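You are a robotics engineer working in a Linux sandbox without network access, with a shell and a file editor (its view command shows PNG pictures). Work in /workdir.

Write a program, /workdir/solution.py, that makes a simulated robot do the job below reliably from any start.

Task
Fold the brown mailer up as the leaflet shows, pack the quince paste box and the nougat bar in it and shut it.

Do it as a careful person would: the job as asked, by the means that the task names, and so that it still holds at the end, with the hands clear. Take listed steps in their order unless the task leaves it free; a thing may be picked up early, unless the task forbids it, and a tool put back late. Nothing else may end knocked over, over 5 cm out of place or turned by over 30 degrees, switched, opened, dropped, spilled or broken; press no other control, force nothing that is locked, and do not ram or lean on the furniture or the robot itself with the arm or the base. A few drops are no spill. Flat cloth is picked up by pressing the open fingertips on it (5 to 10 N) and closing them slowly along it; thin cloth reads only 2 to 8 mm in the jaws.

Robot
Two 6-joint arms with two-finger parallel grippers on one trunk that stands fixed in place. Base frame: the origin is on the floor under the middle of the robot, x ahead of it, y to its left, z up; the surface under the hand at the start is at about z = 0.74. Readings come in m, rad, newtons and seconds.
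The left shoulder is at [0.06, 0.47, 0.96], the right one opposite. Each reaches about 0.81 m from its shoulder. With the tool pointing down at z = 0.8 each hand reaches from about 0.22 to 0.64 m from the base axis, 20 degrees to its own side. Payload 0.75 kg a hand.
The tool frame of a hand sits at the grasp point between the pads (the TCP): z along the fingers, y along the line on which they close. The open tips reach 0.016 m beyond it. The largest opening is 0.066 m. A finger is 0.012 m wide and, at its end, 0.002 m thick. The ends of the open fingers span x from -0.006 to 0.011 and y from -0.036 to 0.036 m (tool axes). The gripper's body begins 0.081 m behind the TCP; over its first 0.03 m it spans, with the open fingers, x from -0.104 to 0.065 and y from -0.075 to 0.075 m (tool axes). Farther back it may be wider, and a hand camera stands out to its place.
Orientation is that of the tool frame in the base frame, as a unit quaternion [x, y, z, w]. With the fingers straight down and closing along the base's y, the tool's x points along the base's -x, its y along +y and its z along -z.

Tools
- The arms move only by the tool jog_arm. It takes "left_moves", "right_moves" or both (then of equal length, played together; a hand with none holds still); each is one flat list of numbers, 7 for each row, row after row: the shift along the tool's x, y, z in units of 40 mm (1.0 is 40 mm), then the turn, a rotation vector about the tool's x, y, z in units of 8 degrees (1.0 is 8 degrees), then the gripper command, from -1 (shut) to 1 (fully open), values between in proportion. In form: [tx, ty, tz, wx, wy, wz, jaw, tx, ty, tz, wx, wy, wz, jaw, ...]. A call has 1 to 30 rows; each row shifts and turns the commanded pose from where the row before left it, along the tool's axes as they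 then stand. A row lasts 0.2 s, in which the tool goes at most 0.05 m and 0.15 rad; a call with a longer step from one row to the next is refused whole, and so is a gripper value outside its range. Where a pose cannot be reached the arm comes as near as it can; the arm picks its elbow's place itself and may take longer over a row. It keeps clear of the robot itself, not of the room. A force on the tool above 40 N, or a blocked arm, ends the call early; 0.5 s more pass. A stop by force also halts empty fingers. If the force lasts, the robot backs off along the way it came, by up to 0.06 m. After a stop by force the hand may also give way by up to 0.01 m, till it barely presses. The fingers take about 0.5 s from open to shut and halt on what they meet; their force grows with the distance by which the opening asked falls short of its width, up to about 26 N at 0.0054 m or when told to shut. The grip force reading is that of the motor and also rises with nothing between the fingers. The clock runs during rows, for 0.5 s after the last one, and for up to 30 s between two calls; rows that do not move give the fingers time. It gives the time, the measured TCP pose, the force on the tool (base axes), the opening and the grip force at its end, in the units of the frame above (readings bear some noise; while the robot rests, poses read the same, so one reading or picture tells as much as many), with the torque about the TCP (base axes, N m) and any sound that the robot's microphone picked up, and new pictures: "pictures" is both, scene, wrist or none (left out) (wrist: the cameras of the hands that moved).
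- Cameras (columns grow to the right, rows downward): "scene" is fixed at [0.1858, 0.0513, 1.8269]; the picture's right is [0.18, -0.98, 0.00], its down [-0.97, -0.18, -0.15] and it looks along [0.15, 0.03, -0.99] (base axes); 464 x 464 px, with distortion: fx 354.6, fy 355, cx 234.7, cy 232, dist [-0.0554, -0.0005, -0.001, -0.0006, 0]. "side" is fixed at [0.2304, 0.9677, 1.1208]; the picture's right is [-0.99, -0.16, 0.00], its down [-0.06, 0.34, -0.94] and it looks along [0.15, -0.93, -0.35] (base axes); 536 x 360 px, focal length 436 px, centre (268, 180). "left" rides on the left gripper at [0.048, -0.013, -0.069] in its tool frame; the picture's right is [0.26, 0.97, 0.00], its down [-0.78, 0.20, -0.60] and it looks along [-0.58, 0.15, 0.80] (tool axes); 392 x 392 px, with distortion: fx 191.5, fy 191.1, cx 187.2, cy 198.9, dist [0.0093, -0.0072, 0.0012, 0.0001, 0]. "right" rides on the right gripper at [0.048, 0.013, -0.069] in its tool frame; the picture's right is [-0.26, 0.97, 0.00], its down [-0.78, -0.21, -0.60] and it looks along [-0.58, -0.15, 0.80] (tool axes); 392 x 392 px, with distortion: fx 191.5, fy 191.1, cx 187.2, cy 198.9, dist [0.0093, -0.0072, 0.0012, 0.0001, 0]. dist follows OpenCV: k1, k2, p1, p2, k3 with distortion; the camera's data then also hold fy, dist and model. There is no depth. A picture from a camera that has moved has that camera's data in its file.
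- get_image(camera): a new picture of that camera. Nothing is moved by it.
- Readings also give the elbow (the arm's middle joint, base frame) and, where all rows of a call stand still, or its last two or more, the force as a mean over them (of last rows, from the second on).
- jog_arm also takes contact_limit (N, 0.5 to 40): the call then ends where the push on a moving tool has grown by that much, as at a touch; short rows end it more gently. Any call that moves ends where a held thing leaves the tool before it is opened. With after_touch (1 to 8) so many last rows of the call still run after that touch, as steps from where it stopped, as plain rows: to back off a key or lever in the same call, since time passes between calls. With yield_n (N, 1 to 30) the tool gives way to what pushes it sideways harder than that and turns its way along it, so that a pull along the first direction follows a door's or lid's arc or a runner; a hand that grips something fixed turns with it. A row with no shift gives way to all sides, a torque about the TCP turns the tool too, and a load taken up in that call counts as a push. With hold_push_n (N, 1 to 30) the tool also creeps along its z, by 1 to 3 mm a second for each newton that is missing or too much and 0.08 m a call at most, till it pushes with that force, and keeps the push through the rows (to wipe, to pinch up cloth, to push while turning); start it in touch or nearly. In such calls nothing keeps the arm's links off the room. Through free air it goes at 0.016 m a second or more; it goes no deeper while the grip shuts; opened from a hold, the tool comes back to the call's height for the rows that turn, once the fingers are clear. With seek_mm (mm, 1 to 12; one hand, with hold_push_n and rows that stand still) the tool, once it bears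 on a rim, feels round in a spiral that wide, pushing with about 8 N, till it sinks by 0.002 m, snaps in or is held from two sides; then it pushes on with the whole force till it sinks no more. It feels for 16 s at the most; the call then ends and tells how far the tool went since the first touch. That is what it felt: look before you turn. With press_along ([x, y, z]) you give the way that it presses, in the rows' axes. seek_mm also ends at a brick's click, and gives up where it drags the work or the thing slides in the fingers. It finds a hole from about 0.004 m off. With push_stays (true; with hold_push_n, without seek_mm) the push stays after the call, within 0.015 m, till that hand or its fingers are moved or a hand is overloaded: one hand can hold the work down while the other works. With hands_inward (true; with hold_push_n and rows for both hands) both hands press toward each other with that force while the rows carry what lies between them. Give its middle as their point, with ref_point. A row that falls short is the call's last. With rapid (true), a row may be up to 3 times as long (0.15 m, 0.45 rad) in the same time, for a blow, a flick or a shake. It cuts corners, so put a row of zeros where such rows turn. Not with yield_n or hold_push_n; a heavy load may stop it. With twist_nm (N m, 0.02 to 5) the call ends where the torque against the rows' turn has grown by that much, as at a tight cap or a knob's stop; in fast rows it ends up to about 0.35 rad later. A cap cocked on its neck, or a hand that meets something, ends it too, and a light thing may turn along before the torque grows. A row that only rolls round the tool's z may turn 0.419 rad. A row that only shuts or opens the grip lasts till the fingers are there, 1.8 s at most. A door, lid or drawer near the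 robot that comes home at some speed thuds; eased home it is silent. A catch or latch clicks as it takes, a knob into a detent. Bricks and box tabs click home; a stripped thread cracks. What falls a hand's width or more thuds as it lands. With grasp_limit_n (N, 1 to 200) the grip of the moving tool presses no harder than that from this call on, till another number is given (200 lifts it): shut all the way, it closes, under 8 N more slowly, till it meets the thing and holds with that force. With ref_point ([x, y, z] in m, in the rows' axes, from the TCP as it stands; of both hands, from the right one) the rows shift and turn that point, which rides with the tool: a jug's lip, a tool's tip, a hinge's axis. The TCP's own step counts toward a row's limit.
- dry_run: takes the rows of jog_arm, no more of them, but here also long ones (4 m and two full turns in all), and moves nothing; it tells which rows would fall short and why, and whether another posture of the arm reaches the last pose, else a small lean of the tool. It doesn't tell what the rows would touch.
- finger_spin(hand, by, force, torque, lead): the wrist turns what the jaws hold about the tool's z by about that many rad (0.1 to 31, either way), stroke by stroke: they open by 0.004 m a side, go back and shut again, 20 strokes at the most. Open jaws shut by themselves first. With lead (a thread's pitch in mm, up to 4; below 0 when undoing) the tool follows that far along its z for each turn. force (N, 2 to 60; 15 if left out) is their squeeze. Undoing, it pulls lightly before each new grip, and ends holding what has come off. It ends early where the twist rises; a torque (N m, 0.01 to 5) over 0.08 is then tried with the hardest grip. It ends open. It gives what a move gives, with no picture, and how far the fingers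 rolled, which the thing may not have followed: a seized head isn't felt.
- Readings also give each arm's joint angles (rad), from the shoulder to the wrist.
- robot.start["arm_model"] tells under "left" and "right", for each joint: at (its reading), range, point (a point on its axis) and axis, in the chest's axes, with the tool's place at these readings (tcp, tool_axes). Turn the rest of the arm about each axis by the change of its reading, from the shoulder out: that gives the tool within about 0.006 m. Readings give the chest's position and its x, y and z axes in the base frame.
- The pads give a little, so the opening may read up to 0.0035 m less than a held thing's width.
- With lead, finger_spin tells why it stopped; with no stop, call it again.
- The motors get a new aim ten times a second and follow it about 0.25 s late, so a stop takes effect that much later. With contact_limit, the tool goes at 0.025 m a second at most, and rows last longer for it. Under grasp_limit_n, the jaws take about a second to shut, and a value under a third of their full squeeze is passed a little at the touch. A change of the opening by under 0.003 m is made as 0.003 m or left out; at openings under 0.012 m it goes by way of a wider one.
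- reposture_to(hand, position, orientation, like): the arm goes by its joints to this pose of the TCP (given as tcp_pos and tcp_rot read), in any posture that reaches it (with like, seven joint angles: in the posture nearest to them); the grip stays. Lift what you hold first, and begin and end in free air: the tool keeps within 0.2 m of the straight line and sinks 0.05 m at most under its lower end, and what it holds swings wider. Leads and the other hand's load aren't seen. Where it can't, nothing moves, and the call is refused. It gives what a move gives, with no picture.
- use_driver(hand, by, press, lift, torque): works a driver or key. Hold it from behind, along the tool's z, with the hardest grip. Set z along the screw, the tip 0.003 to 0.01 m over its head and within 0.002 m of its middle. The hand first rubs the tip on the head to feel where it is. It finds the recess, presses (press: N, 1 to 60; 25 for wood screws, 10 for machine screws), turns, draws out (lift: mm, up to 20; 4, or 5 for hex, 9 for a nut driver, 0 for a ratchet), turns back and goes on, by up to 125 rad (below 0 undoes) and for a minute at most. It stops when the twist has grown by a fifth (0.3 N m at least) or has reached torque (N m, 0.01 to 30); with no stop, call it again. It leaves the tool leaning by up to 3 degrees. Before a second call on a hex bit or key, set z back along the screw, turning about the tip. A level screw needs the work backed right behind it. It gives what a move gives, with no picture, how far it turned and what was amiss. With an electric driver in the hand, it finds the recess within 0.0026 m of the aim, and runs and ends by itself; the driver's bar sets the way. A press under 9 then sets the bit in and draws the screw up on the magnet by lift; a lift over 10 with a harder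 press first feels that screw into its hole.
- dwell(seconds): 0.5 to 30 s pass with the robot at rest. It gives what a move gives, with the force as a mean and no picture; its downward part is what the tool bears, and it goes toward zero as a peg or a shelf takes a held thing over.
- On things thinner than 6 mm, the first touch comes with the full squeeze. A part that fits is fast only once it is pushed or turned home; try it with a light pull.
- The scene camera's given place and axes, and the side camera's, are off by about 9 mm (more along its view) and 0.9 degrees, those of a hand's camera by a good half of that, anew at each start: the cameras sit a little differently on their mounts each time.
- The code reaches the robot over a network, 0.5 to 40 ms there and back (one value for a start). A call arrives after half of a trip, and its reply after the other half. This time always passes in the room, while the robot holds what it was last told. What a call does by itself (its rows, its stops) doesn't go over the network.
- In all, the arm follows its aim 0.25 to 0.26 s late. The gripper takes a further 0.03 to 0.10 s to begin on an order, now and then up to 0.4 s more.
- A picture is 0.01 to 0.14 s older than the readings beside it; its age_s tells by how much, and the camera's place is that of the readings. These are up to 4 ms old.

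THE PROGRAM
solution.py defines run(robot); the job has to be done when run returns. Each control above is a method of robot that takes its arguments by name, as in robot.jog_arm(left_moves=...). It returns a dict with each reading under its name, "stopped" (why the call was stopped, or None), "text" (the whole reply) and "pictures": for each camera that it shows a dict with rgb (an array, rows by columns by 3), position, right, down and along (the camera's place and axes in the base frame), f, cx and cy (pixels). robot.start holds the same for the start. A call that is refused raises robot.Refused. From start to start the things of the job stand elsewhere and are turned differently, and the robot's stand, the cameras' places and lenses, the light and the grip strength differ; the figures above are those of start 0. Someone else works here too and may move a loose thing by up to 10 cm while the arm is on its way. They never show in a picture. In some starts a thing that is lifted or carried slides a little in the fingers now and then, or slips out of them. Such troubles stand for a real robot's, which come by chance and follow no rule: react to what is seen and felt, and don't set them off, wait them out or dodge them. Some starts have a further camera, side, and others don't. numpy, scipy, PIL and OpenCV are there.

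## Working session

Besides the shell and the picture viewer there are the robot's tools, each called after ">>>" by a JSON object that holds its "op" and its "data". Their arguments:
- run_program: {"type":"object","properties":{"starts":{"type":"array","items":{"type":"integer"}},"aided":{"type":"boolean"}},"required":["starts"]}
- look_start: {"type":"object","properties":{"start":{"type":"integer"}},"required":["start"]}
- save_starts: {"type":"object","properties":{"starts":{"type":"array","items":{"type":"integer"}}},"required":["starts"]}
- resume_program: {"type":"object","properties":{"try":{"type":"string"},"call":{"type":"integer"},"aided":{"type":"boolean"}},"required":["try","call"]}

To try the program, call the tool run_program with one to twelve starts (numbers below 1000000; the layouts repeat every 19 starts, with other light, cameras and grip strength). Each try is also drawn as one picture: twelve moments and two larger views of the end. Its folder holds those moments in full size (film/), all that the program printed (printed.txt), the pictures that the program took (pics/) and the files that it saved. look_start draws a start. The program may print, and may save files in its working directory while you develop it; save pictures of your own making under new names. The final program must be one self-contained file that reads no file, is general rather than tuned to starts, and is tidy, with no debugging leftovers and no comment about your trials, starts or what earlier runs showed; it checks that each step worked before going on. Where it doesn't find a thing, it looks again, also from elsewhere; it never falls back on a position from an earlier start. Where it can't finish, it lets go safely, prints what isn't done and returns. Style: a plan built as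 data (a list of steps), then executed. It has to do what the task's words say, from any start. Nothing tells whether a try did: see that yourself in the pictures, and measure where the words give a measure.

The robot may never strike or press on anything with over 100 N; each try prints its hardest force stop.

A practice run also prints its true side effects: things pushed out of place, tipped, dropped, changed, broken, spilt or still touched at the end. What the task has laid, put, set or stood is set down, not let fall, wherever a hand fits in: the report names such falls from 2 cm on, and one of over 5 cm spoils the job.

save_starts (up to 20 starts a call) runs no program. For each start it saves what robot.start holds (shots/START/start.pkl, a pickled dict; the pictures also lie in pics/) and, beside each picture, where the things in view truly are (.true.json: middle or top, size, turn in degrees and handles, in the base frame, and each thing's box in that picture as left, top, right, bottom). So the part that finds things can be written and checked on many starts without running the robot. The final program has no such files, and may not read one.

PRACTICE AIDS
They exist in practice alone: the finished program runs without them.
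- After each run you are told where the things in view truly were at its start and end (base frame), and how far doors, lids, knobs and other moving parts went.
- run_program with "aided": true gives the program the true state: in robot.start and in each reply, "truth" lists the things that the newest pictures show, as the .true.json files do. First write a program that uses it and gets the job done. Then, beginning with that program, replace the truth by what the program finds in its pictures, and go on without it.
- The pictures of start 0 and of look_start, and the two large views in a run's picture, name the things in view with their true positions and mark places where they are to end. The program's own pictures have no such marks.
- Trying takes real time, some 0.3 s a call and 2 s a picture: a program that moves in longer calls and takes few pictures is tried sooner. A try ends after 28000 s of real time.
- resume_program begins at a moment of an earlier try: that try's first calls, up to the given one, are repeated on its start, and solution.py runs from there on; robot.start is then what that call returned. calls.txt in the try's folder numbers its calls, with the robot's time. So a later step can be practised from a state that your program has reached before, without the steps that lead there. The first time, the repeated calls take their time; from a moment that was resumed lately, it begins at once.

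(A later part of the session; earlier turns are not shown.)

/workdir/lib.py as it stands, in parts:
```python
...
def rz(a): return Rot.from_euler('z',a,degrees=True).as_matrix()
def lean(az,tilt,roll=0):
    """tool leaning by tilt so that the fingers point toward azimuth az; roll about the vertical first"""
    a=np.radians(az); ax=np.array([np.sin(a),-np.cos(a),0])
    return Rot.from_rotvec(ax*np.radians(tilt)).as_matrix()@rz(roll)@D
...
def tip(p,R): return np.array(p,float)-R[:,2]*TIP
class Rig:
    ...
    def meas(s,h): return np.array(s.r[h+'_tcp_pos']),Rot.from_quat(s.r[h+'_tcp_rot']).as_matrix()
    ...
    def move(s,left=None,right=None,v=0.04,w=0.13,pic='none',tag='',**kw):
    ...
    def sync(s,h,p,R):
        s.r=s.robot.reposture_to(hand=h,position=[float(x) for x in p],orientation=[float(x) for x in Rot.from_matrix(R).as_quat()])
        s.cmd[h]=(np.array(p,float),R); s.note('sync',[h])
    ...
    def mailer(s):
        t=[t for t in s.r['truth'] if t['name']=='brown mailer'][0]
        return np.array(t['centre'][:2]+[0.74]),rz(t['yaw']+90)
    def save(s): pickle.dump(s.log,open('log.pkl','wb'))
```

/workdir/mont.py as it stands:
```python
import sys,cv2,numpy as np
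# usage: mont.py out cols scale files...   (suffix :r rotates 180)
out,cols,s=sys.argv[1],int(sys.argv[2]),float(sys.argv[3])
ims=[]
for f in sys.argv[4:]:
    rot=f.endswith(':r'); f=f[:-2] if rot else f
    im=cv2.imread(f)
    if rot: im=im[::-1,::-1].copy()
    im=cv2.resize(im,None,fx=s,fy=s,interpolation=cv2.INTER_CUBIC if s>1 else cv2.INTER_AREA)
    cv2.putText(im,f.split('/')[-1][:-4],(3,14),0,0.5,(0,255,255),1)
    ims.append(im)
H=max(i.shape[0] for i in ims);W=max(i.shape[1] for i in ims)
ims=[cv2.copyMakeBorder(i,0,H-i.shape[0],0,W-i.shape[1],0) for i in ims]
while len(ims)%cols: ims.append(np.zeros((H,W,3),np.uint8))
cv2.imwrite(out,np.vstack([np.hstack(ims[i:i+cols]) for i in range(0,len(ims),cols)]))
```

```bash
cd /workdir; P=runs/003_start0/pics; python3 mont.py v/a.png 2 1.4 $P/005_side.png $P/007_side.png $P/010_side.png $P/012_side.png; head -28 runs/003_start0/printed.txt | cut -c1-260
```

```text
1.9 sync R tip[ 330.6 -348.9  976.3] e[ 1.   1.3 -7.7] F[5.3, 2.1, 1.5] w66.0
4.4 sync L tip[270.7 698.7 945.7] e[ 1.  -0.9 -8.3] F[4.2, 3.8, 0.5] w66.0
6.3  L tip[268.2 704.9 946.5] e[-0.6 -0.2 -8.4] F[4.1, 3.4, 0.4] w66.0
8.3  L tip[268.  704.6 946.3] e[-0.8 -0.5 -8.6] F[4.0, 3.3, 0.8] w0.0
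12.3  L tip[269.2 703.4 946.4] e[ 0.4 -1.7 -8.5] F[1.2, 0.8, -1.7] w0.0
14.2  L tip[269.1 703.7 946.5] e[ 0.3 -1.4 -8.4] F[3.8, 3.1, -0.1] w66.0
17.6  L tip[329.  352.9 979.3] e[-0.9  2.8 -4.7] F[-4.2, 2.0, -2.1] w66.0
19.2 cal L tip[293.9 163.7 936.1] e[-1.3  2.5 -3.9] F[-4.6, 4.6, -1.9] w66.0
[0.787, 0.312, 0.0, 1.557, 0.237, 1.532, 0.744]
20.5 cal L tip[340.7 113.4 835.3] e[-5.3  1.3 -4.8] F[-5.0, 5.3, -0.6] w66.0
[0.745, 0.77, 0.0, 1.185, 0.339, 1.599, 0.686]
21.9 cal L tip[459.6 165.3 831.9] e[-5.4  1.2 -8.3] F[-9.1, 5.1, -0.3] w66.0
[0.539, 1.119, 0.0, 0.52, 0.284, 1.967, 0.592]
23.7 cal L tip[292.1 213.9 811.2] e[-1.8  2.6 -8.7] F[3.1, -0.9, -3.1] w66.0
[0.567, 0.173, 0.0, 2.356, 0.937, 0.555, -0.23]
26.9 cal L tip[292.9 164.5 835.9] e[-2.2  3.4 -4.1] F[-3.0, 3.8, 0.2] w66.0
[0.853, 0.229, 0.0, 2.03, 0.168, 0.771, -0.82]
32.4 cal L tip[292.8 183.3 829.2] e[ -1.8   2.  -10.7] F[5.1, -3.6, -2.4] w66.0
[0.656, 0.157, 0.0, 2.281, 0.841, 0.56, 1.527]
35.6 cal L tip[337.2 166.  852.5] e[-7.8  4.1 -7.6] F[-4.3, 1.8, -0.1] w66.0 left hand out of reach, approached as far as the arm can: row 13 (row 13: joint 6 at its end (1 is at the shoulder); short by 0.006 m and 0.122 rad)
[0.611, 0.206, 0.0, 2.105, 0.745, 0.661, 3.054]
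41.1 cal L tip[279.5  73.9 830.5] e[-17.3  12.9  -9.5] F[-2.0, 3.0, 2.4] w66.0
[0.915, 0.314, 0.0, 2.03, 0.735, 0.49, 0.188]
43.3 cal L tip[285.8  87.6 782.9] e[-10.8   6.7  -7.2] F[1.0, -0.7, 2.8] w66.0
[0.876, 0.419, 0.0, 2.082, 1.007, 0.4, -0.939]
46.0  L tip[336.9 354.  965.5] e[  6.4   4.1 -18.5] F[0.4, 0.1, -3.5] w66.0
48.1 cal R tip[296.3 -45.7 930.7] e[-2.4 -6.5 -9.3] F[-5.8, -7.1, -1.6] w66.0
[0.942, 0.654, 0.0, 1.014, 0.278, 1.695, 0.946]
```

View /workdir/v/a.png

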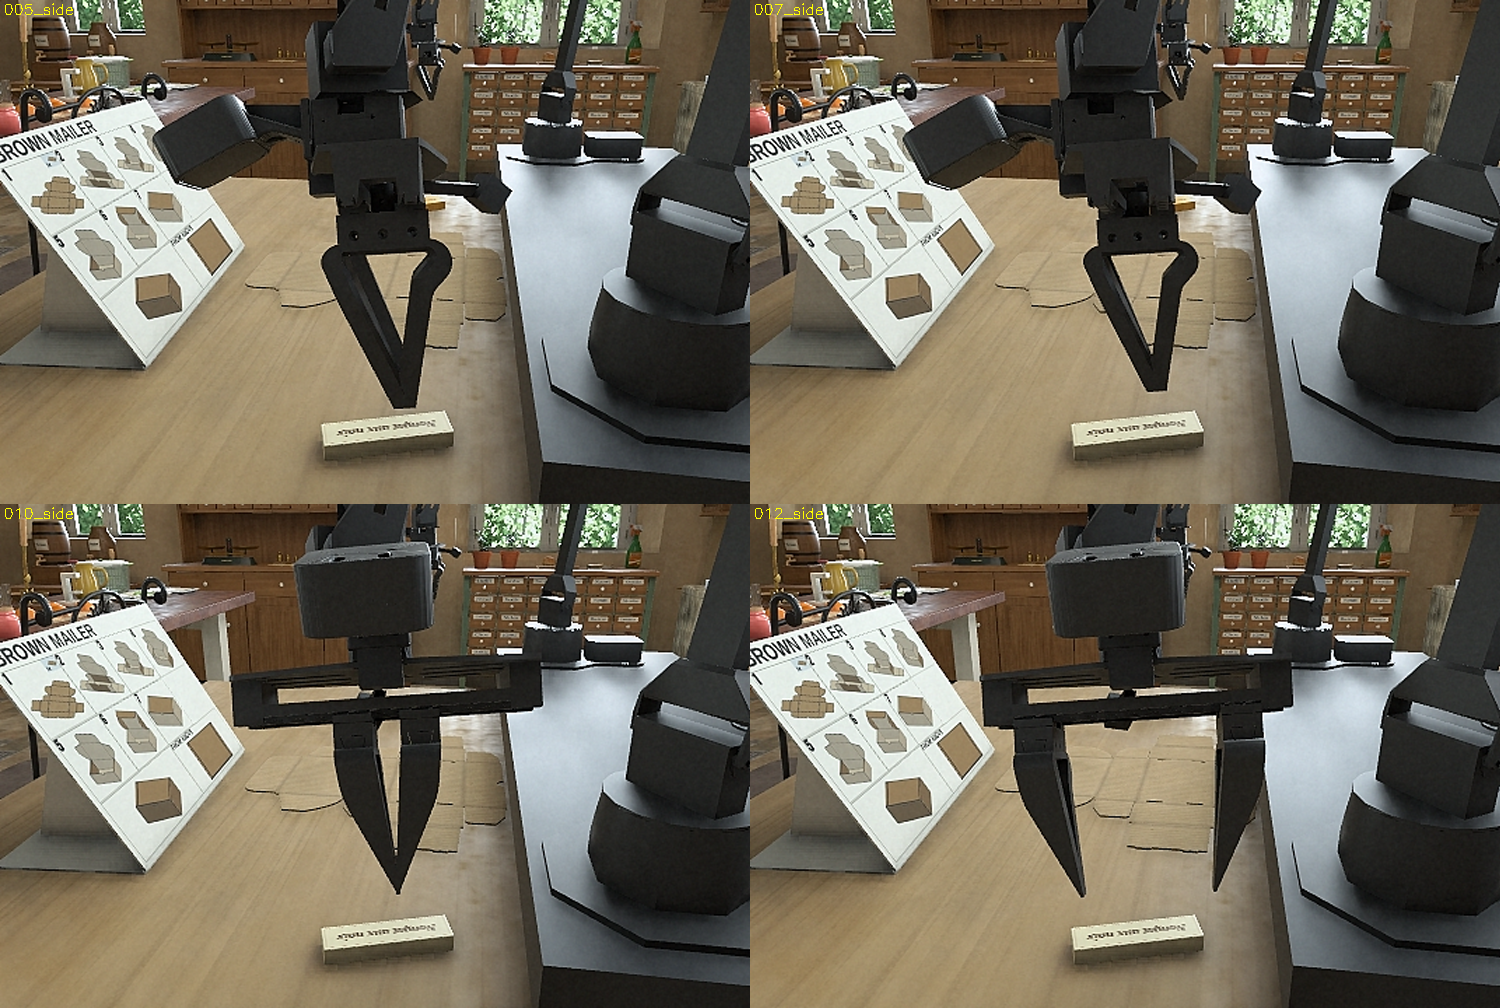

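```bash
cd /workdir; P=runs/003_start0/pics; python3 mont.py v/a.png 2 2 $P/015_left.png $P/016_left.png $P/017_left.png $P/020_left.png
```

```text
(no output)
```

View /workdir/v/a.png

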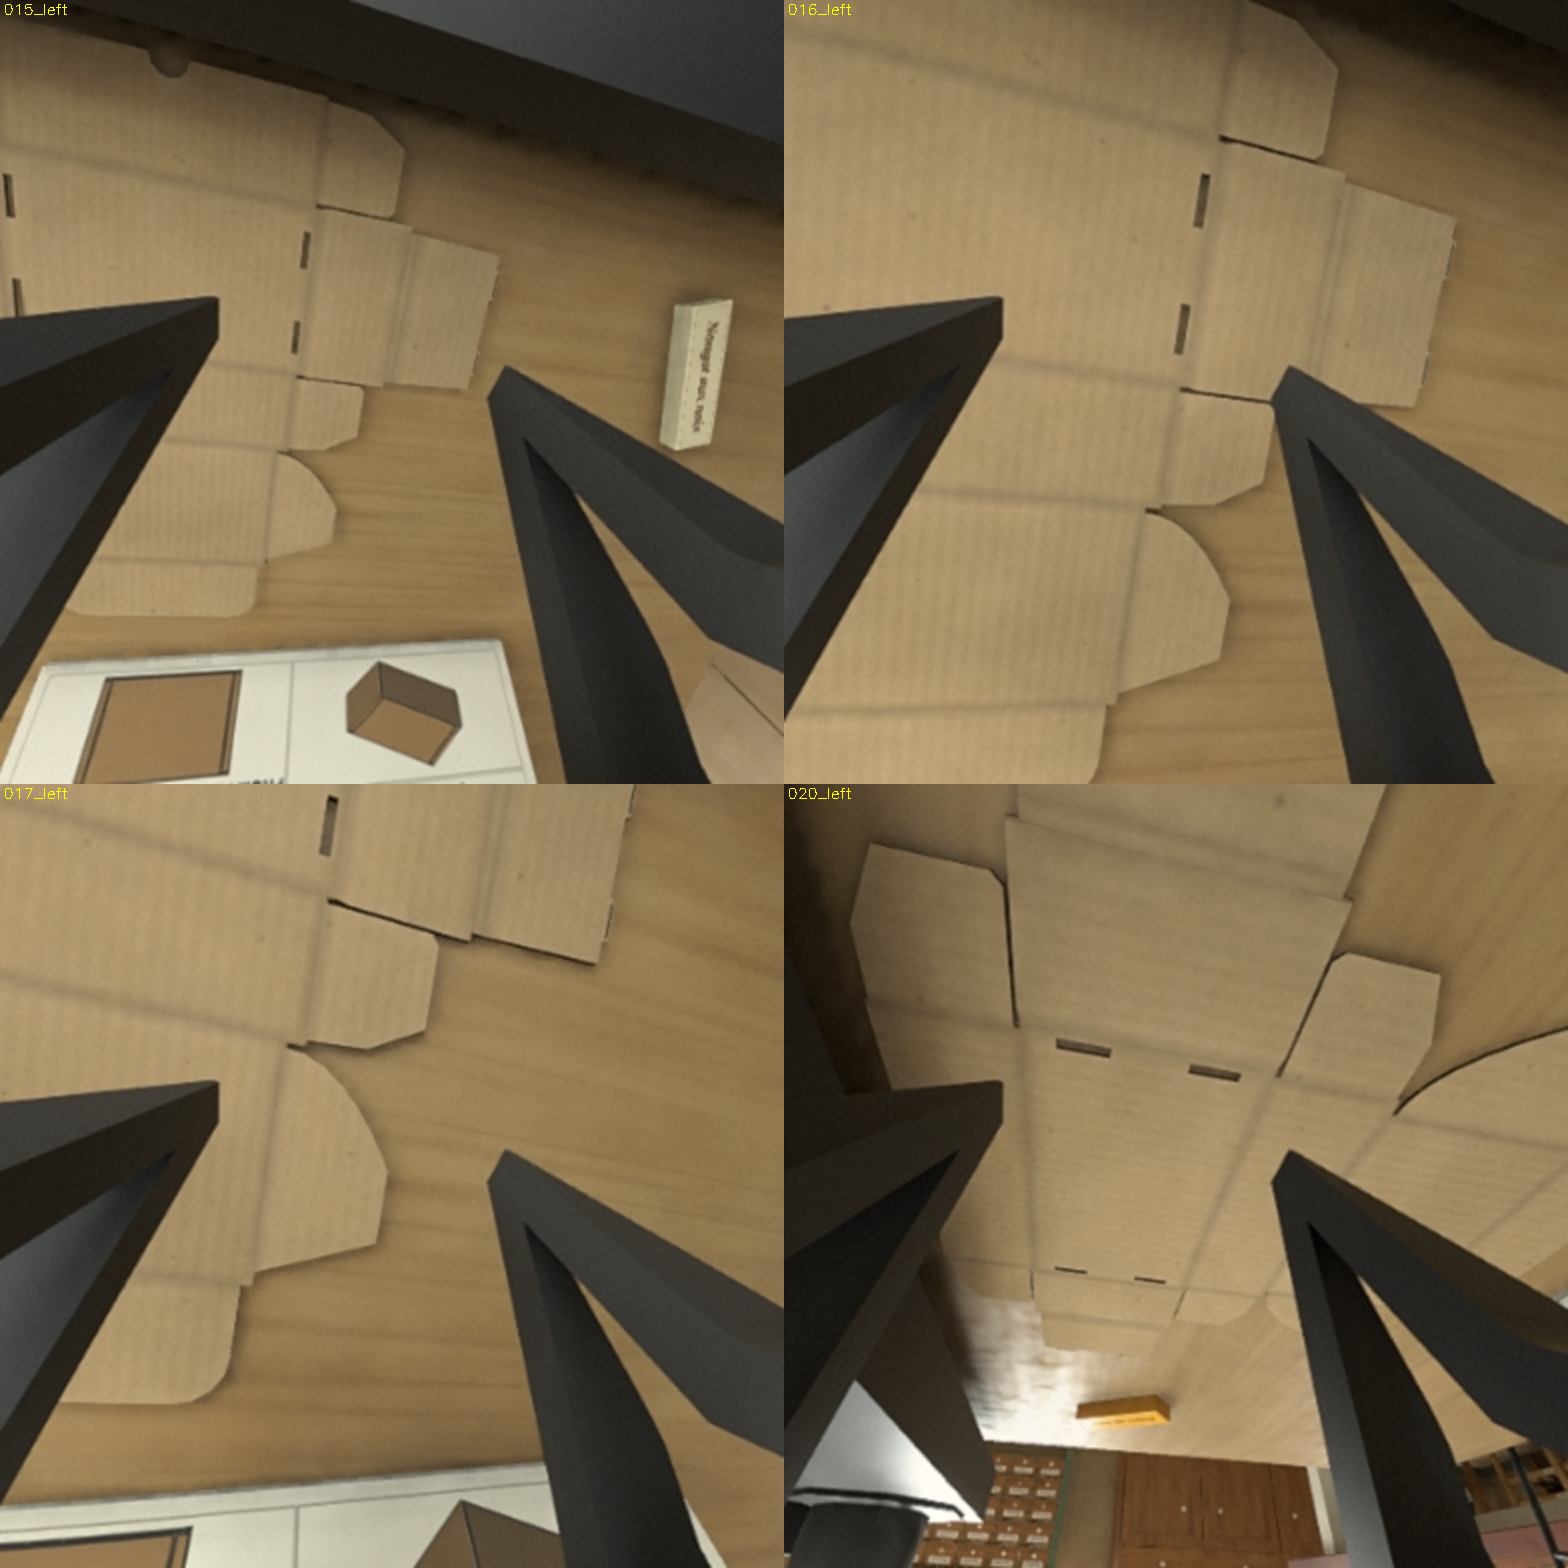

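```bash
cd /workdir; cat > vis.py <<'E'
import numpy as np, cv2, json, pickle
from scipy.spatial.transform import Rotation as Rot
from scipy.optimize import least_squares
np.set_printoptions(precision=3,suppress=True,linewidth=160)
def load(path):
    p=json.load(open(path+'.json')); p['rgb']=cv2.imread(path+'.png')[...,::-1].copy(); return p
def campose(p):
    R=np.array([p['right'],p['down'],p['along']],float).T
    u,_,v=np.linalg.svd(R); return np.array(p['position'],float),u@v
def proj(p,pose,X):
    q=(np.asarray(X)-pose[0])@pose[1]; z=np.maximum(q[...,2],1e-4); x=q[...,0]/z;y=q[...,1]/z
    k1,k2,p1,p2,k3=p.get('dist',[0]*5); r=np.minimum(x*x+y*y,3.0); s=1+r*(k1+r*(k2+r*k3))
    return np.stack([p['cx']+p['f']*(x*s+2*p1*x*y+p2*(r+2*x*x)),p['cy']+p.get('fy',p['f'])*(y*s+p1*(r+2*y*y)+2*p2*x*y)],-1)
def ray(p,pose,uv):
    K=np.array([[p['f'],0,p['cx']],[0,p.get('fy',p['f']),p['cy']],[0,0,1]])
    n=cv2.undistortPoints(np.asarray(uv,float).reshape(-1,1,2),K,np.array(p.get('dist',[0]*5),float)).reshape(-1,2)
    return np.c_[n,np.ones(len(n))]@pose[1].T
def onplane(p,pose,uv,z):
    d=ray(p,pose,uv); return pose[0]+d*((z-pose[0][2])/d[:,2])[:,None]
def ortho(p,pose,c,M,xr,yr,res,z=0.003):
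    xs=np.arange(xr[1],xr[0],-res);ys=np.arange(yr[1],yr[0],-res)
    X=np.stack([*np.meshgrid(xs,ys,indexing='ij'),np.full((len(xs),len(ys)),z)],-1)@M.T+c
    uv=proj(p,pose,X).astype(np.float32)
    return cv2.remap(p['rgb'],uv[...,0],uv[...,1],cv2.INTER_CUBIC)
E
python3 - <<'E'
import sys; sys.path.insert(0,'/workdir')
from vis import *
from lib import rz
c=np.array([0.297,0.061,0.74]);M=rz(0.7)
# hand-picked crease crossings in 016 (2x montage coords) -> known hinge lines
P='/workdir/runs/003_start0/pics/'
p=load(P+'016_left');pose=campose(p)
pts=np.array([[1223,137],[1184,388],[1149,510],[1345,172],[1455,218],[1417,406],[1117,703],[1205,175],[1199,226],[1186,305],[1179,353]],float)
uv=(pts-[784,0]+0.5)/2-0.5
print(((onplane(p,pose,uv,0.743)-c)@M*1000)[:,:2])
ims=[]
for n in('015_left','016_left','017_left'):
    p=load(P+n); im=ortho(p,campose(p),c,M,(-0.14,0.31),(-0.03,0.25),0.0005)
    for x in(-.0565,.0565,.119,.231,-.118,.283): cv2.line(im,(0,int((0.31-x)/.0005)),(560,int((0.31-x)/.0005)),(255,0,0),1)
    for y in(.0935,.156,.163,.224,0): cv2.line(im,(int((.25-y)/.0005),0),(int((.25-y)/.0005),900),(255,0,0),1)
    ims.append(im)
cv2.imwrite('/workdir/v/a.png',np.hstack(ims)[...,::-1])
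E
```

```text
[[-64.196  73.166]
 [ 56.491  81.053]
 [122.76   76.85 ]
 [-66.173 137.717]
 [-61.33  204.938]
 [ 40.096 213.622]
 [234.232  82.433]
 [-45.365  68.557]
 [-22.022  70.944]
 [ 15.95   72.954]
 [ 39.752  74.664]]
```

View /workdir/v/a.png

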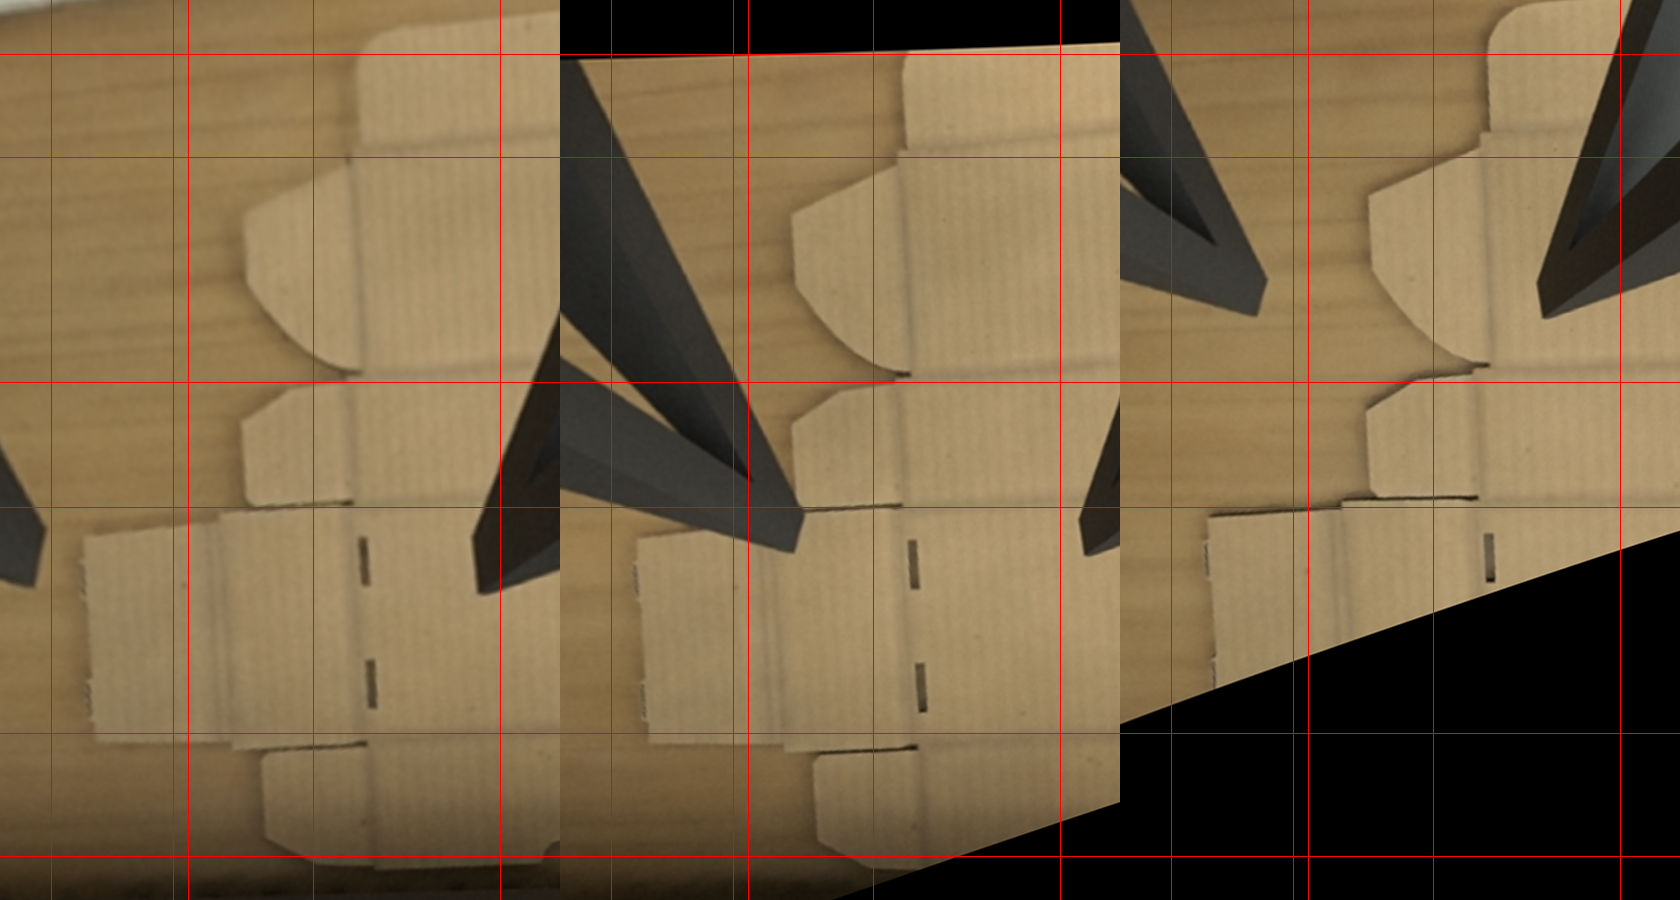

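```bash
cd /workdir; python3 - <<'E'
import json,glob,numpy as np,collections,pickle
np.set_printoptions(precision=1,suppress=True,linewidth=160)
A=collections.defaultdict(list)
def add(T):
    m=T['brown mailer'];c=np.array(m['centre'])
    if 'brown mailer left wall top' in T and 'brown mailer right wall top' in T:
        d=np.array(T['brown mailer left wall top']['centre'])-T['brown mailer right wall top']['centre']; a=np.arctan2(-d[0],d[1])
    else: a=np.radians(m['yaw']+90)
    M=np.array([[np.cos(a),-np.sin(a),0],[np.sin(a),np.cos(a),0],[0,0,1]])
    for n,t in T.items():
        if 'pivot' in t:
            v=[(np.array(t[k])-c)@M*1000 for k in('pivot','centre')]+[(np.array(t['handles'][0])-c)@M*1000 if 'handles' in t else np.zeros(3)]
            v=np.array(v)[:,:2]
            if 'right' in n: v[:,1]*=-1
            A[n.replace('right ','').replace('left ','')].append(v.ravel())
        elif 'leaflet' in n: print(s,(np.array(t['centre'])-c)*1000,t)
for s in range(19):
    T={}
    for f in glob.glob(f'shots/{s}/pics/*.true.json'):
        for t in json.load(open(f))['things']: T[t['name']]=t
    add(T)
for tag,r,c in pickle.load(open('runs/003_start0/log.pkl','rb'))[-12::11]:
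    add({t['name']:t for t in r['truth']})
for n,v in A.items(): print(n,len(v),np.mean(v,0))
print(json.dumps(r['truth'][-3:]))
E
```

```text
18 [420. 129. 132.] {'name': 'mailer leaflet', 'centre': [0.717, 0.19, 0.873], 'size': [0.42, 0.193, 0.265], 'yaw': -85.0, 'tilt': 0, 'foot_top_z': [0.74, 1.005]}
brown mailer back ear 35 [ 88.9  90.   86.9 115.   82.9 134.2]
brown mailer wall top 39 [ -0.  156.1   0.  160.    0.    0. ]
brown mailer outer wall 38 [ -0.   93.1   0.1 125.    0.    0. ]
brown mailer inner wall 35 [ -0.  163.    0.  194.    0.1 217.2]
brown mailer lid wing 21 [172.9  81.9 175.1 104.9 186.3 128. ]
brown mailer front ear 31 [-88.8  90.  -86.8 115.  -82.8 134.1]
brown mailer back wall 19 [56.6 -0.1 88.  -0.1  0.   0. ]
brown mailer front wall 16 [-56.4  -0.1 -87.8   0.    0.    0. ]
brown mailer lid 13 [119.8  -0.1 174.3  -0.1   0.    0. ]
brown mailer tuck flap 3 [229.   -0.3 257.   -0.5 277.3  -0.6]
[{"name": "brown mailer front wall", "centre": [0.21, 0.06, 0.741], "moves": "turns", "axis": [-0.01, 1.0, 0.0], "pivot": [0.241, 0.06, 0.741], "now": 0.0, "shut_open": [90.0, 0.0]}, {"name": "mailer leaflet", "centre": [0.717, 0.19, 0.873], "size": [0.42, 0.193, 0.265], "yaw": -85.0, "tilt": 0, "foot_top_z": [0.74, 1.005]}, {"name": "brown mailer tuck flap", "centre": [0.554, 0.064, 0.741], "handles": [[0.575, 0.064, 0.741]], "moves": "turns", "axis": [0.01, -1.0, 0.0], "pivot": [0.526, 0.064, 0.741], "now": -0.0, "shut_open": [90.0, 0.0]}]
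```

```bash
cd /workdir; python3 - <<'E'
import sys; sys.path.insert(0,'/workdir')
from vis import *
from lib import rz
c=np.array([0.297,0.061,0.74]);M=rz(0.7)
P='/workdir/runs/003_start0/pics/'
p=load(P+'016_left');pose=campose(p)
pts=np.array([[1223,137],[1184,388],[1345,172],[1455,218],[1417,406],[1117,703],[1149,510]],float)
X=np.array([[-57.3,90,3],[57.3,90,3],[-56.5,156,3],[-51,223.5,3],[51,223.5,3],[229,83,3],[120.5,82,3]])/1000@M.T+c
uv=(pts-[784,0]+0.5)/2-0.5
def ap(x): return pose[0]+x[:3],Rot.from_rotvec(x[3:]).as_matrix()@pose[1]
r=least_squares(lambda x:(proj(p,ap(x),X)-uv).ravel(),np.zeros(6));print(r.fun,r.x[:3]*1000,np.degrees(r.x[3:]))
res=0.00025
im=ortho(p,ap(r.x),c,M,(-0.13,0.29),(0.04,0.24),res)
im=np.clip((im.astype(float)-60)*1.7,0,255).astype(np.uint8)
for x in range(-120,290,20):
    v=int((0.29-x/1000)/res); cv2.putText(im,str(x),(0,v),0,0.4,(255,255,255))
    for y in range(40,240,10):
        for dx in(0,10): cv2.circle(im,(int((.24-y/1000)/res),v-int(dx/1000/res)),1,(0,0,255) if dx or y%20 else (255,0,0),-1)
for y in range(40,240,20): cv2.putText(im,str(y),(int((.24-y/1000)/res),12),0,0.4,(255,255,255))
cv2.imwrite('/workdir/v/a.png',np.hstack([im[:840],im[840:1680]])[...,::-1])
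E
```

```text
[-0.659  0.031 -0.757 -0.926  1.388  1.291  0.808 -0.536 -1.408  0.047  1.373  0.701 -0.703 -0.599] [ -1.197   2.898 -10.526] [ 3.029 -0.059 -3.644]
```

View /workdir/v/a.png

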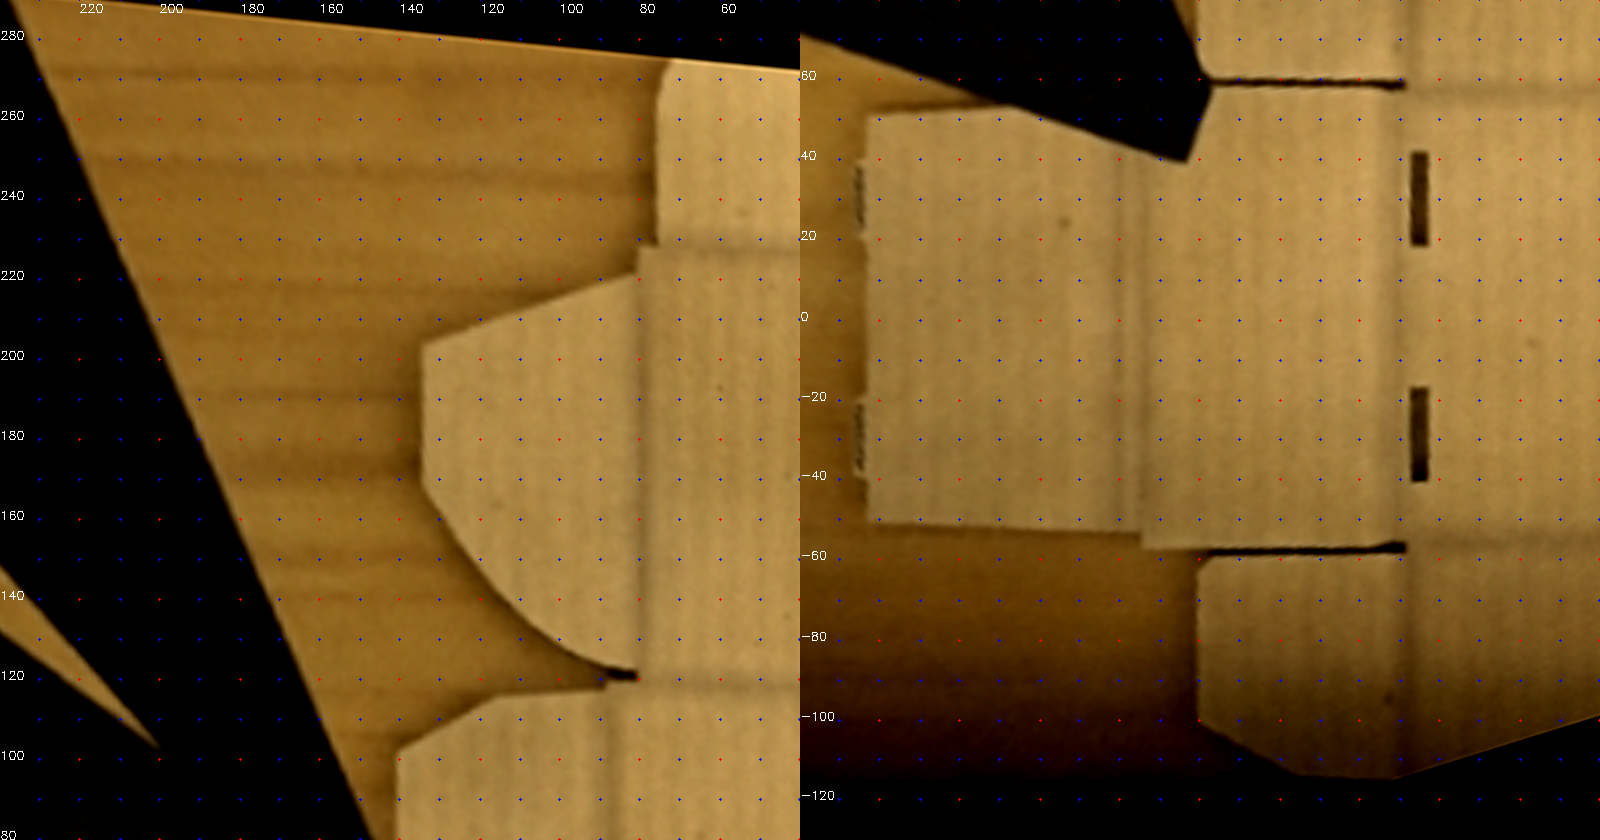

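```bash
cd /workdir; cat > kin.py <<'E'
import numpy as np
from scipy.spatial.transform import Rotation as Rot
SG={'left':1,'right':-1}
LIM=np.array([[-3.054,3.054],[-1.815,1.2217],[0.035,3.1067],[-3.054,3.054],[-1.8326,2.199],[-3.054,3.054]])
def _r(ax,a):
    c,s=np.cos(a),np.sin(a)
    return np.array({'x':[[1,0,0],[0,c,-s],[0,s,c]],'y':[[c,0,s],[0,1,0],[-s,0,c]],'z':[[c,-s,0],[s,c,0],[0,0,1]]}[ax])
def q6(q): q=list(q); return np.array(q[:2]+q[3:]) if len(q)==7 else np.array(q)
def chain(h,q):
    """joint points, axes, tcp, R"""
    m=-SG[h]; S=np.array([0.06,0.47*SG[h],0.96])
    R1=_r('z',m*q[0]);R2=R1@_r('y',q[1]);E=S+R2@[0.05955,0,0.3]
    R3=R2@_r('y',q[2]);W=E+R3@[0,0,0.3];R4=R3@_r('z',m*q[3]);R5=R4@_r('y',q[4]);R6=R5@_r('z',m*q[5])
    pts=np.array([S,S,E,E,W,W]);ax=np.array([m*R1[:,2],R1[:,1],R1[:,1],m*R3[:,2],R4[:,1],m*R5[:,2]])
    return pts,ax,W+R6[:,2]*0.1997,R6
def fk(h,q): return chain(h,q)[2:]
def ik(h,p,R,flip=False):
    m=-SG[h]; S=np.array([0.06,0.47*SG[h],0.96]); W=np.array(p)-R[:,2]*0.1997-S
    q1=np.arctan2(W[1],W[0]);r=np.hypot(W[0],W[1]);d=np.linalg.norm(W);a=np.hypot(0.05955,0.3);b=0.3
    if d>=a+b: return None
    al=np.arccos((a*a+d*d-b*b)/(2*a*d));be=np.arccos((b*b+d*d-a*a)/(2*b*d));t=np.arctan2(r,W[2])
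    q2=t-al-np.arctan2(0.05955,0.3);q3=t+be-q2
    Q=(_r('z',q1)@_r('y',q2+q3)).T@R
    s=-1 if flip else 1
    q5=s*np.arccos(np.clip(Q[2,2],-1,1));q4=np.arctan2(s*Q[1,2],s*Q[0,2]);q6_=np.arctan2(s*Q[2,1],-s*Q[2,0])
    return np.array([m*q1,q2,q3,m*q4,q5,m*q6_])
def margin(q): return -9 if q is None else min((q-LIM[:,0]).min(),(LIM[:,1]-q).min())
if __name__=='__main__':
    import pickle
    np.set_printoptions(precision=3,suppress=True,linewidth=160)
    for tag,r,c in pickle.load(open('runs/003_start0/log.pkl','rb'))[10:30:3]:
        for h in SG:
            q=q6(r[h+'_joint angles']);p,R=fk(h,q);Rm=Rot.from_quat(r[h+'_tcp_rot']).as_matrix()
            print(h,(p-r[h+'_tcp_pos'])*1000,np.degrees(Rot.from_matrix(R.T@Rm).magnitude()),ik(h,r[h+'_tcp_pos'],Rm)-q)
E
python3 kin.py
cat > solution.py <<'E'
import sys; sys.path.insert(0,'/workdir')
from lib import *
import kin
def run(robot):
    g=Rig(robot)
    c,M=g.mailer()
    g.sync('right',[0.33,-0.35,1.0],D)
    g.sync('left',[0.33,0.35,1.0],D)
    g.log.append(('scene',robot.get_image(camera='scene'),None))
    rng=np.random.default_rng(1)
    for h,sg in(('left',1),('right',-1)):
        n=0
        while n<22:
            R=lean(rng.uniform(-180,180),rng.uniform(0,35),sg*rng.uniform(-110,70))
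            p=c+M@np.array([rng.uniform(-0.03,0.15),sg*rng.uniform(0,0.2),rng.uniform(0.04,0.14)])
            q=kin.ik(h,tip(p,R),R)
            if kin.margin(q)<0.15 or q[4]<0.4 or R[0,2]>0.25: continue
            n+=1
            g.move(**{h:[(g.cmd[h][0]*[1,1,0]+[0,0,0.86],g.cmd[h][1]),(tip(p,R)*[1,1,0]+[0,0,0.86],R),(tip(p,R),R,1),(tip(p,R),R,1)]},pic='wrist',tag='cal')
            if 'short' in g.r['text']: g.cmd[h]=g.meas(h)
        g.move(**{h:[(g.cmd[h][0]+[0,0,0.1],g.cmd[h][1]),([0.33,0.35*sg,1.0],D)]})
    g.save()
    print('\n'*3)
E
sed -i 's/^        if s.r\[.stopped.\]:$/        if s.r["stopped"] or "out of reach" in s.r["text"]:/' lib.py; grep -n 'out of reach' lib.py
```

```text
left [-0.266 -0.183 -0.238] 0.09635416657140265 [-0.001 -0.001 -0.    -0.    -0.001 -0.001]
right [ 0.001  0.086 -0.322] 0.05182709572509604 [ 0.    -0.001 -0.    -0.001  0.001 -0.   ]
left [0.187 0.646 0.168] 0.14869798455989958 [ 0.001 -0.002  0.004 -0.001 -0.004 -0.   ]
right [-0.208 -0.05  -0.217] 0.15780149933351512 [-0.    -0.001  0.     0.001 -0.001  0.001]
left [ 0.268 -0.396  0.27 ] 0.16980044065572014 [ 0.001 -0.     0.    -0.005  0.     0.006]
right [-0.028 -0.003  0.563] 0.08982379593139349 [ 0.     0.001  0.001 -0.    -0.002  0.002]
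left [0.421 0.079 0.291] 0.1009803626297695 [ 0.001  0.     0.002  0.007 -0.002 -0.005]
right [-0.158 -0.017  0.158] 0.12010414121702177 [ 0.001  0.     0.    -0.001 -0.001  0.002]
left [ 0.014  0.119 -0.136] 0.07784747906537721 [-0.    -0.001  0.     0.001 -0.    -0.   ]
right [ 0.203 -0.139 -0.169] 0.0431595365539195 [ 0.001  0.002 -0.004  0.     0.002  0.001]
left [ 0.226 -0.222  0.14 ] 0.043703955480578136 [-0.    -0.001  0.001 -0.    -0.     0.   ]
right [-0.144 -0.235  0.117] 0.16259128853572793 [-0.001  0.     0.     0.001 -0.002  0.001]
left [-0.223  0.111  0.224] 0.12505308027982104 [ 0.001  0.     0.001 -0.002 -0.002  0.002]
right [-0.366  0.334  0.439] 0.13146454424171033 [-0.     0.     0.    -0.004 -0.001  0.004]
42:        if s.r["stopped"] or "out of reach" in s.r["text"]:
```

>>> {"op": "run_program", "data": {"starts": [7]}}

```text
start 7: the program crashed; ended at 0 s after 0 calls; force stops 0; side effects: none; picture: runs/004_start7/film.png
truly, at the start (base frame, m): brown mailer middle [0.348, 0.02, 0.741], turned -90.0 degrees; quince paste box middle [0.379, -0.353, 0.749], turned -91.0 degrees; brown mailer inside top [0.352, 0.02, 0.743], turned -90.0 degrees; nougat bar middle [0.384, 0.422, 0.749], turned 41.0 degrees; brown mailer left inner wall middle [0.348, 0.214, 0.741], turned to 0.0 degrees (shut 90.0, open 0.0); brown mailer left wall top middle [0.348, 0.18, 0.741], turned to 0.0 degrees (shut 90.0, open 0.0); brown mailer left back ear middle [0.435, 0.135, 0.741], turned to 0.0 degrees (shut 90.0, open 0.0); brown mailer left outer wall middle [0.348, 0.145, 0.741], turned to -0.0 degrees (shut 90.0, open 0.0); brown mailer left lid wing middle [0.523, 0.125, 0.741], turned to 0.0 degrees (shut 90.0, open 0.0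); brown mailer left front ear middle [0.261, 0.135, 0.741], turned to -0.0 degrees (shut 90.0, open 0.0); brown mailer back wall middle [0.436, 0.02, 0.741], turned to -0.0 degrees (shut 90.0, open 0.0); brown mailer right front ear middle [0.261, -0.095, 0.741], turned to -0.0 degrees (shut 90.0, open 0.0); brown mailer right outer wall middle [0.348, -0.105, 0.741], turned to -0.0 degrees (shut 90.0, open 0.0); brown mailer lid middle [0.522, 0.02, 0.741], turned to -0.0 degrees (shut 90.0, open 0.0); brown mailer right wall top middle [0.348, -0.14, 0.741], turned to 0.0 degrees (shut 90.0, open 0.0); brown mailer front wall middle [0.26, 0.02, 0.741], turned to 0.0 degrees (shut 90.0, open 0.0)
truly, at the end (base frame, m): brown mailer middle [0.348, 0.02, 0.741], turned -90.0 degrees; quince paste box middle [0.379, -0.353, 0.749], turned -91.0 degrees; brown mailer inside top [0.352, 0.02, 0.743], turned -90.0 degrees; nougat bar middle [0.384, 0.422, 0.749], turned 41.0 degrees; brown mailer left inner wall middle [0.348, 0.214, 0.741], turned to 0.0 degrees (shut 90.0, open 0.0); brown mailer left wall top middle [0.348, 0.18, 0.741], turned to 0.0 degrees (shut 90.0, open 0.0); brown mailer left back ear middle [0.435, 0.135, 0.741], turned to 0.0 degrees (shut 90.0, open 0.0); brown mailer left outer wall middle [0.348, 0.145, 0.741], turned to -0.0 degrees (shut 90.0, open 0.0); brown mailer left lid wing middle [0.523, 0.125, 0.741], turned to 0.0 degrees (shut 90.0, open 0.0); brown mailer left front ear middle [0.261, 0.135, 0.741], turned to -0.0 degrees (shut 90.0, open 0.0); brown mailer back wall middle [0.436, 0.02, 0.741], turned to -0.0 degrees (shut 90.0, open 0.0); brown mailer right front ear middle [0.261, -0.095, 0.741], turned to -0.0 degrees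 (shut 90.0, open 0.0); brown mailer right outer wall middle [0.348, -0.105, 0.741], turned to -0.0 degrees (shut 90.0, open 0.0); brown mailer lid middle [0.522, 0.02, 0.741], turned to -0.0 degrees (shut 90.0, open 0.0); brown mailer right wall top middle [0.348, -0.14, 0.741], turned to 0.0 degrees (shut 90.0, open 0.0); brown mailer front wall middle [0.26, 0.02, 0.741], turned to 0.0 degrees (shut 90.0, open 0.0)
truly, parts that move: brown mailer left inner wall turns from 90 (shut) to 0 (open) degrees: 0 at the start, 0 to 0 on the way, 0 at the end; brown mailer left wall top turns from 90 (shut) to 0 (open) degrees: 0 at the start, 0 to 0 on the way, 0 at the end; brown mailer left back ear turns from 90 (shut) to 0 (open) degrees: 0 at the start, 0 to 0 on the way, 0 at the end; brown mailer left outer wall turns from 90 (shut) to 0 (open) degrees: -0 at the start, -0 to -0 on the way, -0 at the end; brown mailer left lid wing turns from 90 (shut) to 0 (open) degrees: 0 at the start, 0 to 0 on the way, 0 at the end; brown mailer left front ear turns from 90 (shut) to 0 (open) degrees: -0 at the start, -0 to -0 on the way, -0 at the end; brown mailer back wall turns from 90 (shut) to 0 (open) degrees: -0 at the start, -0 to -0 on the way, -0 at the end; brown mailer right front ear turns from 90 (shut) to 0 (open) degrees: -0 at the start, -0 to -0 on the way, -0 at the end
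Traceback (most recent call last):
  File "solution.py", line 6, in run
    c,M=g.mailer()
        ~~~~~~~~^^
  File "/workdir/lib.py", line 67, in mailer
    t=[t for t in s.r['truth'] if t['name']=='brown mailer'][0]
                  ~~~^^^^^^^^^
KeyError: 'truth'
```

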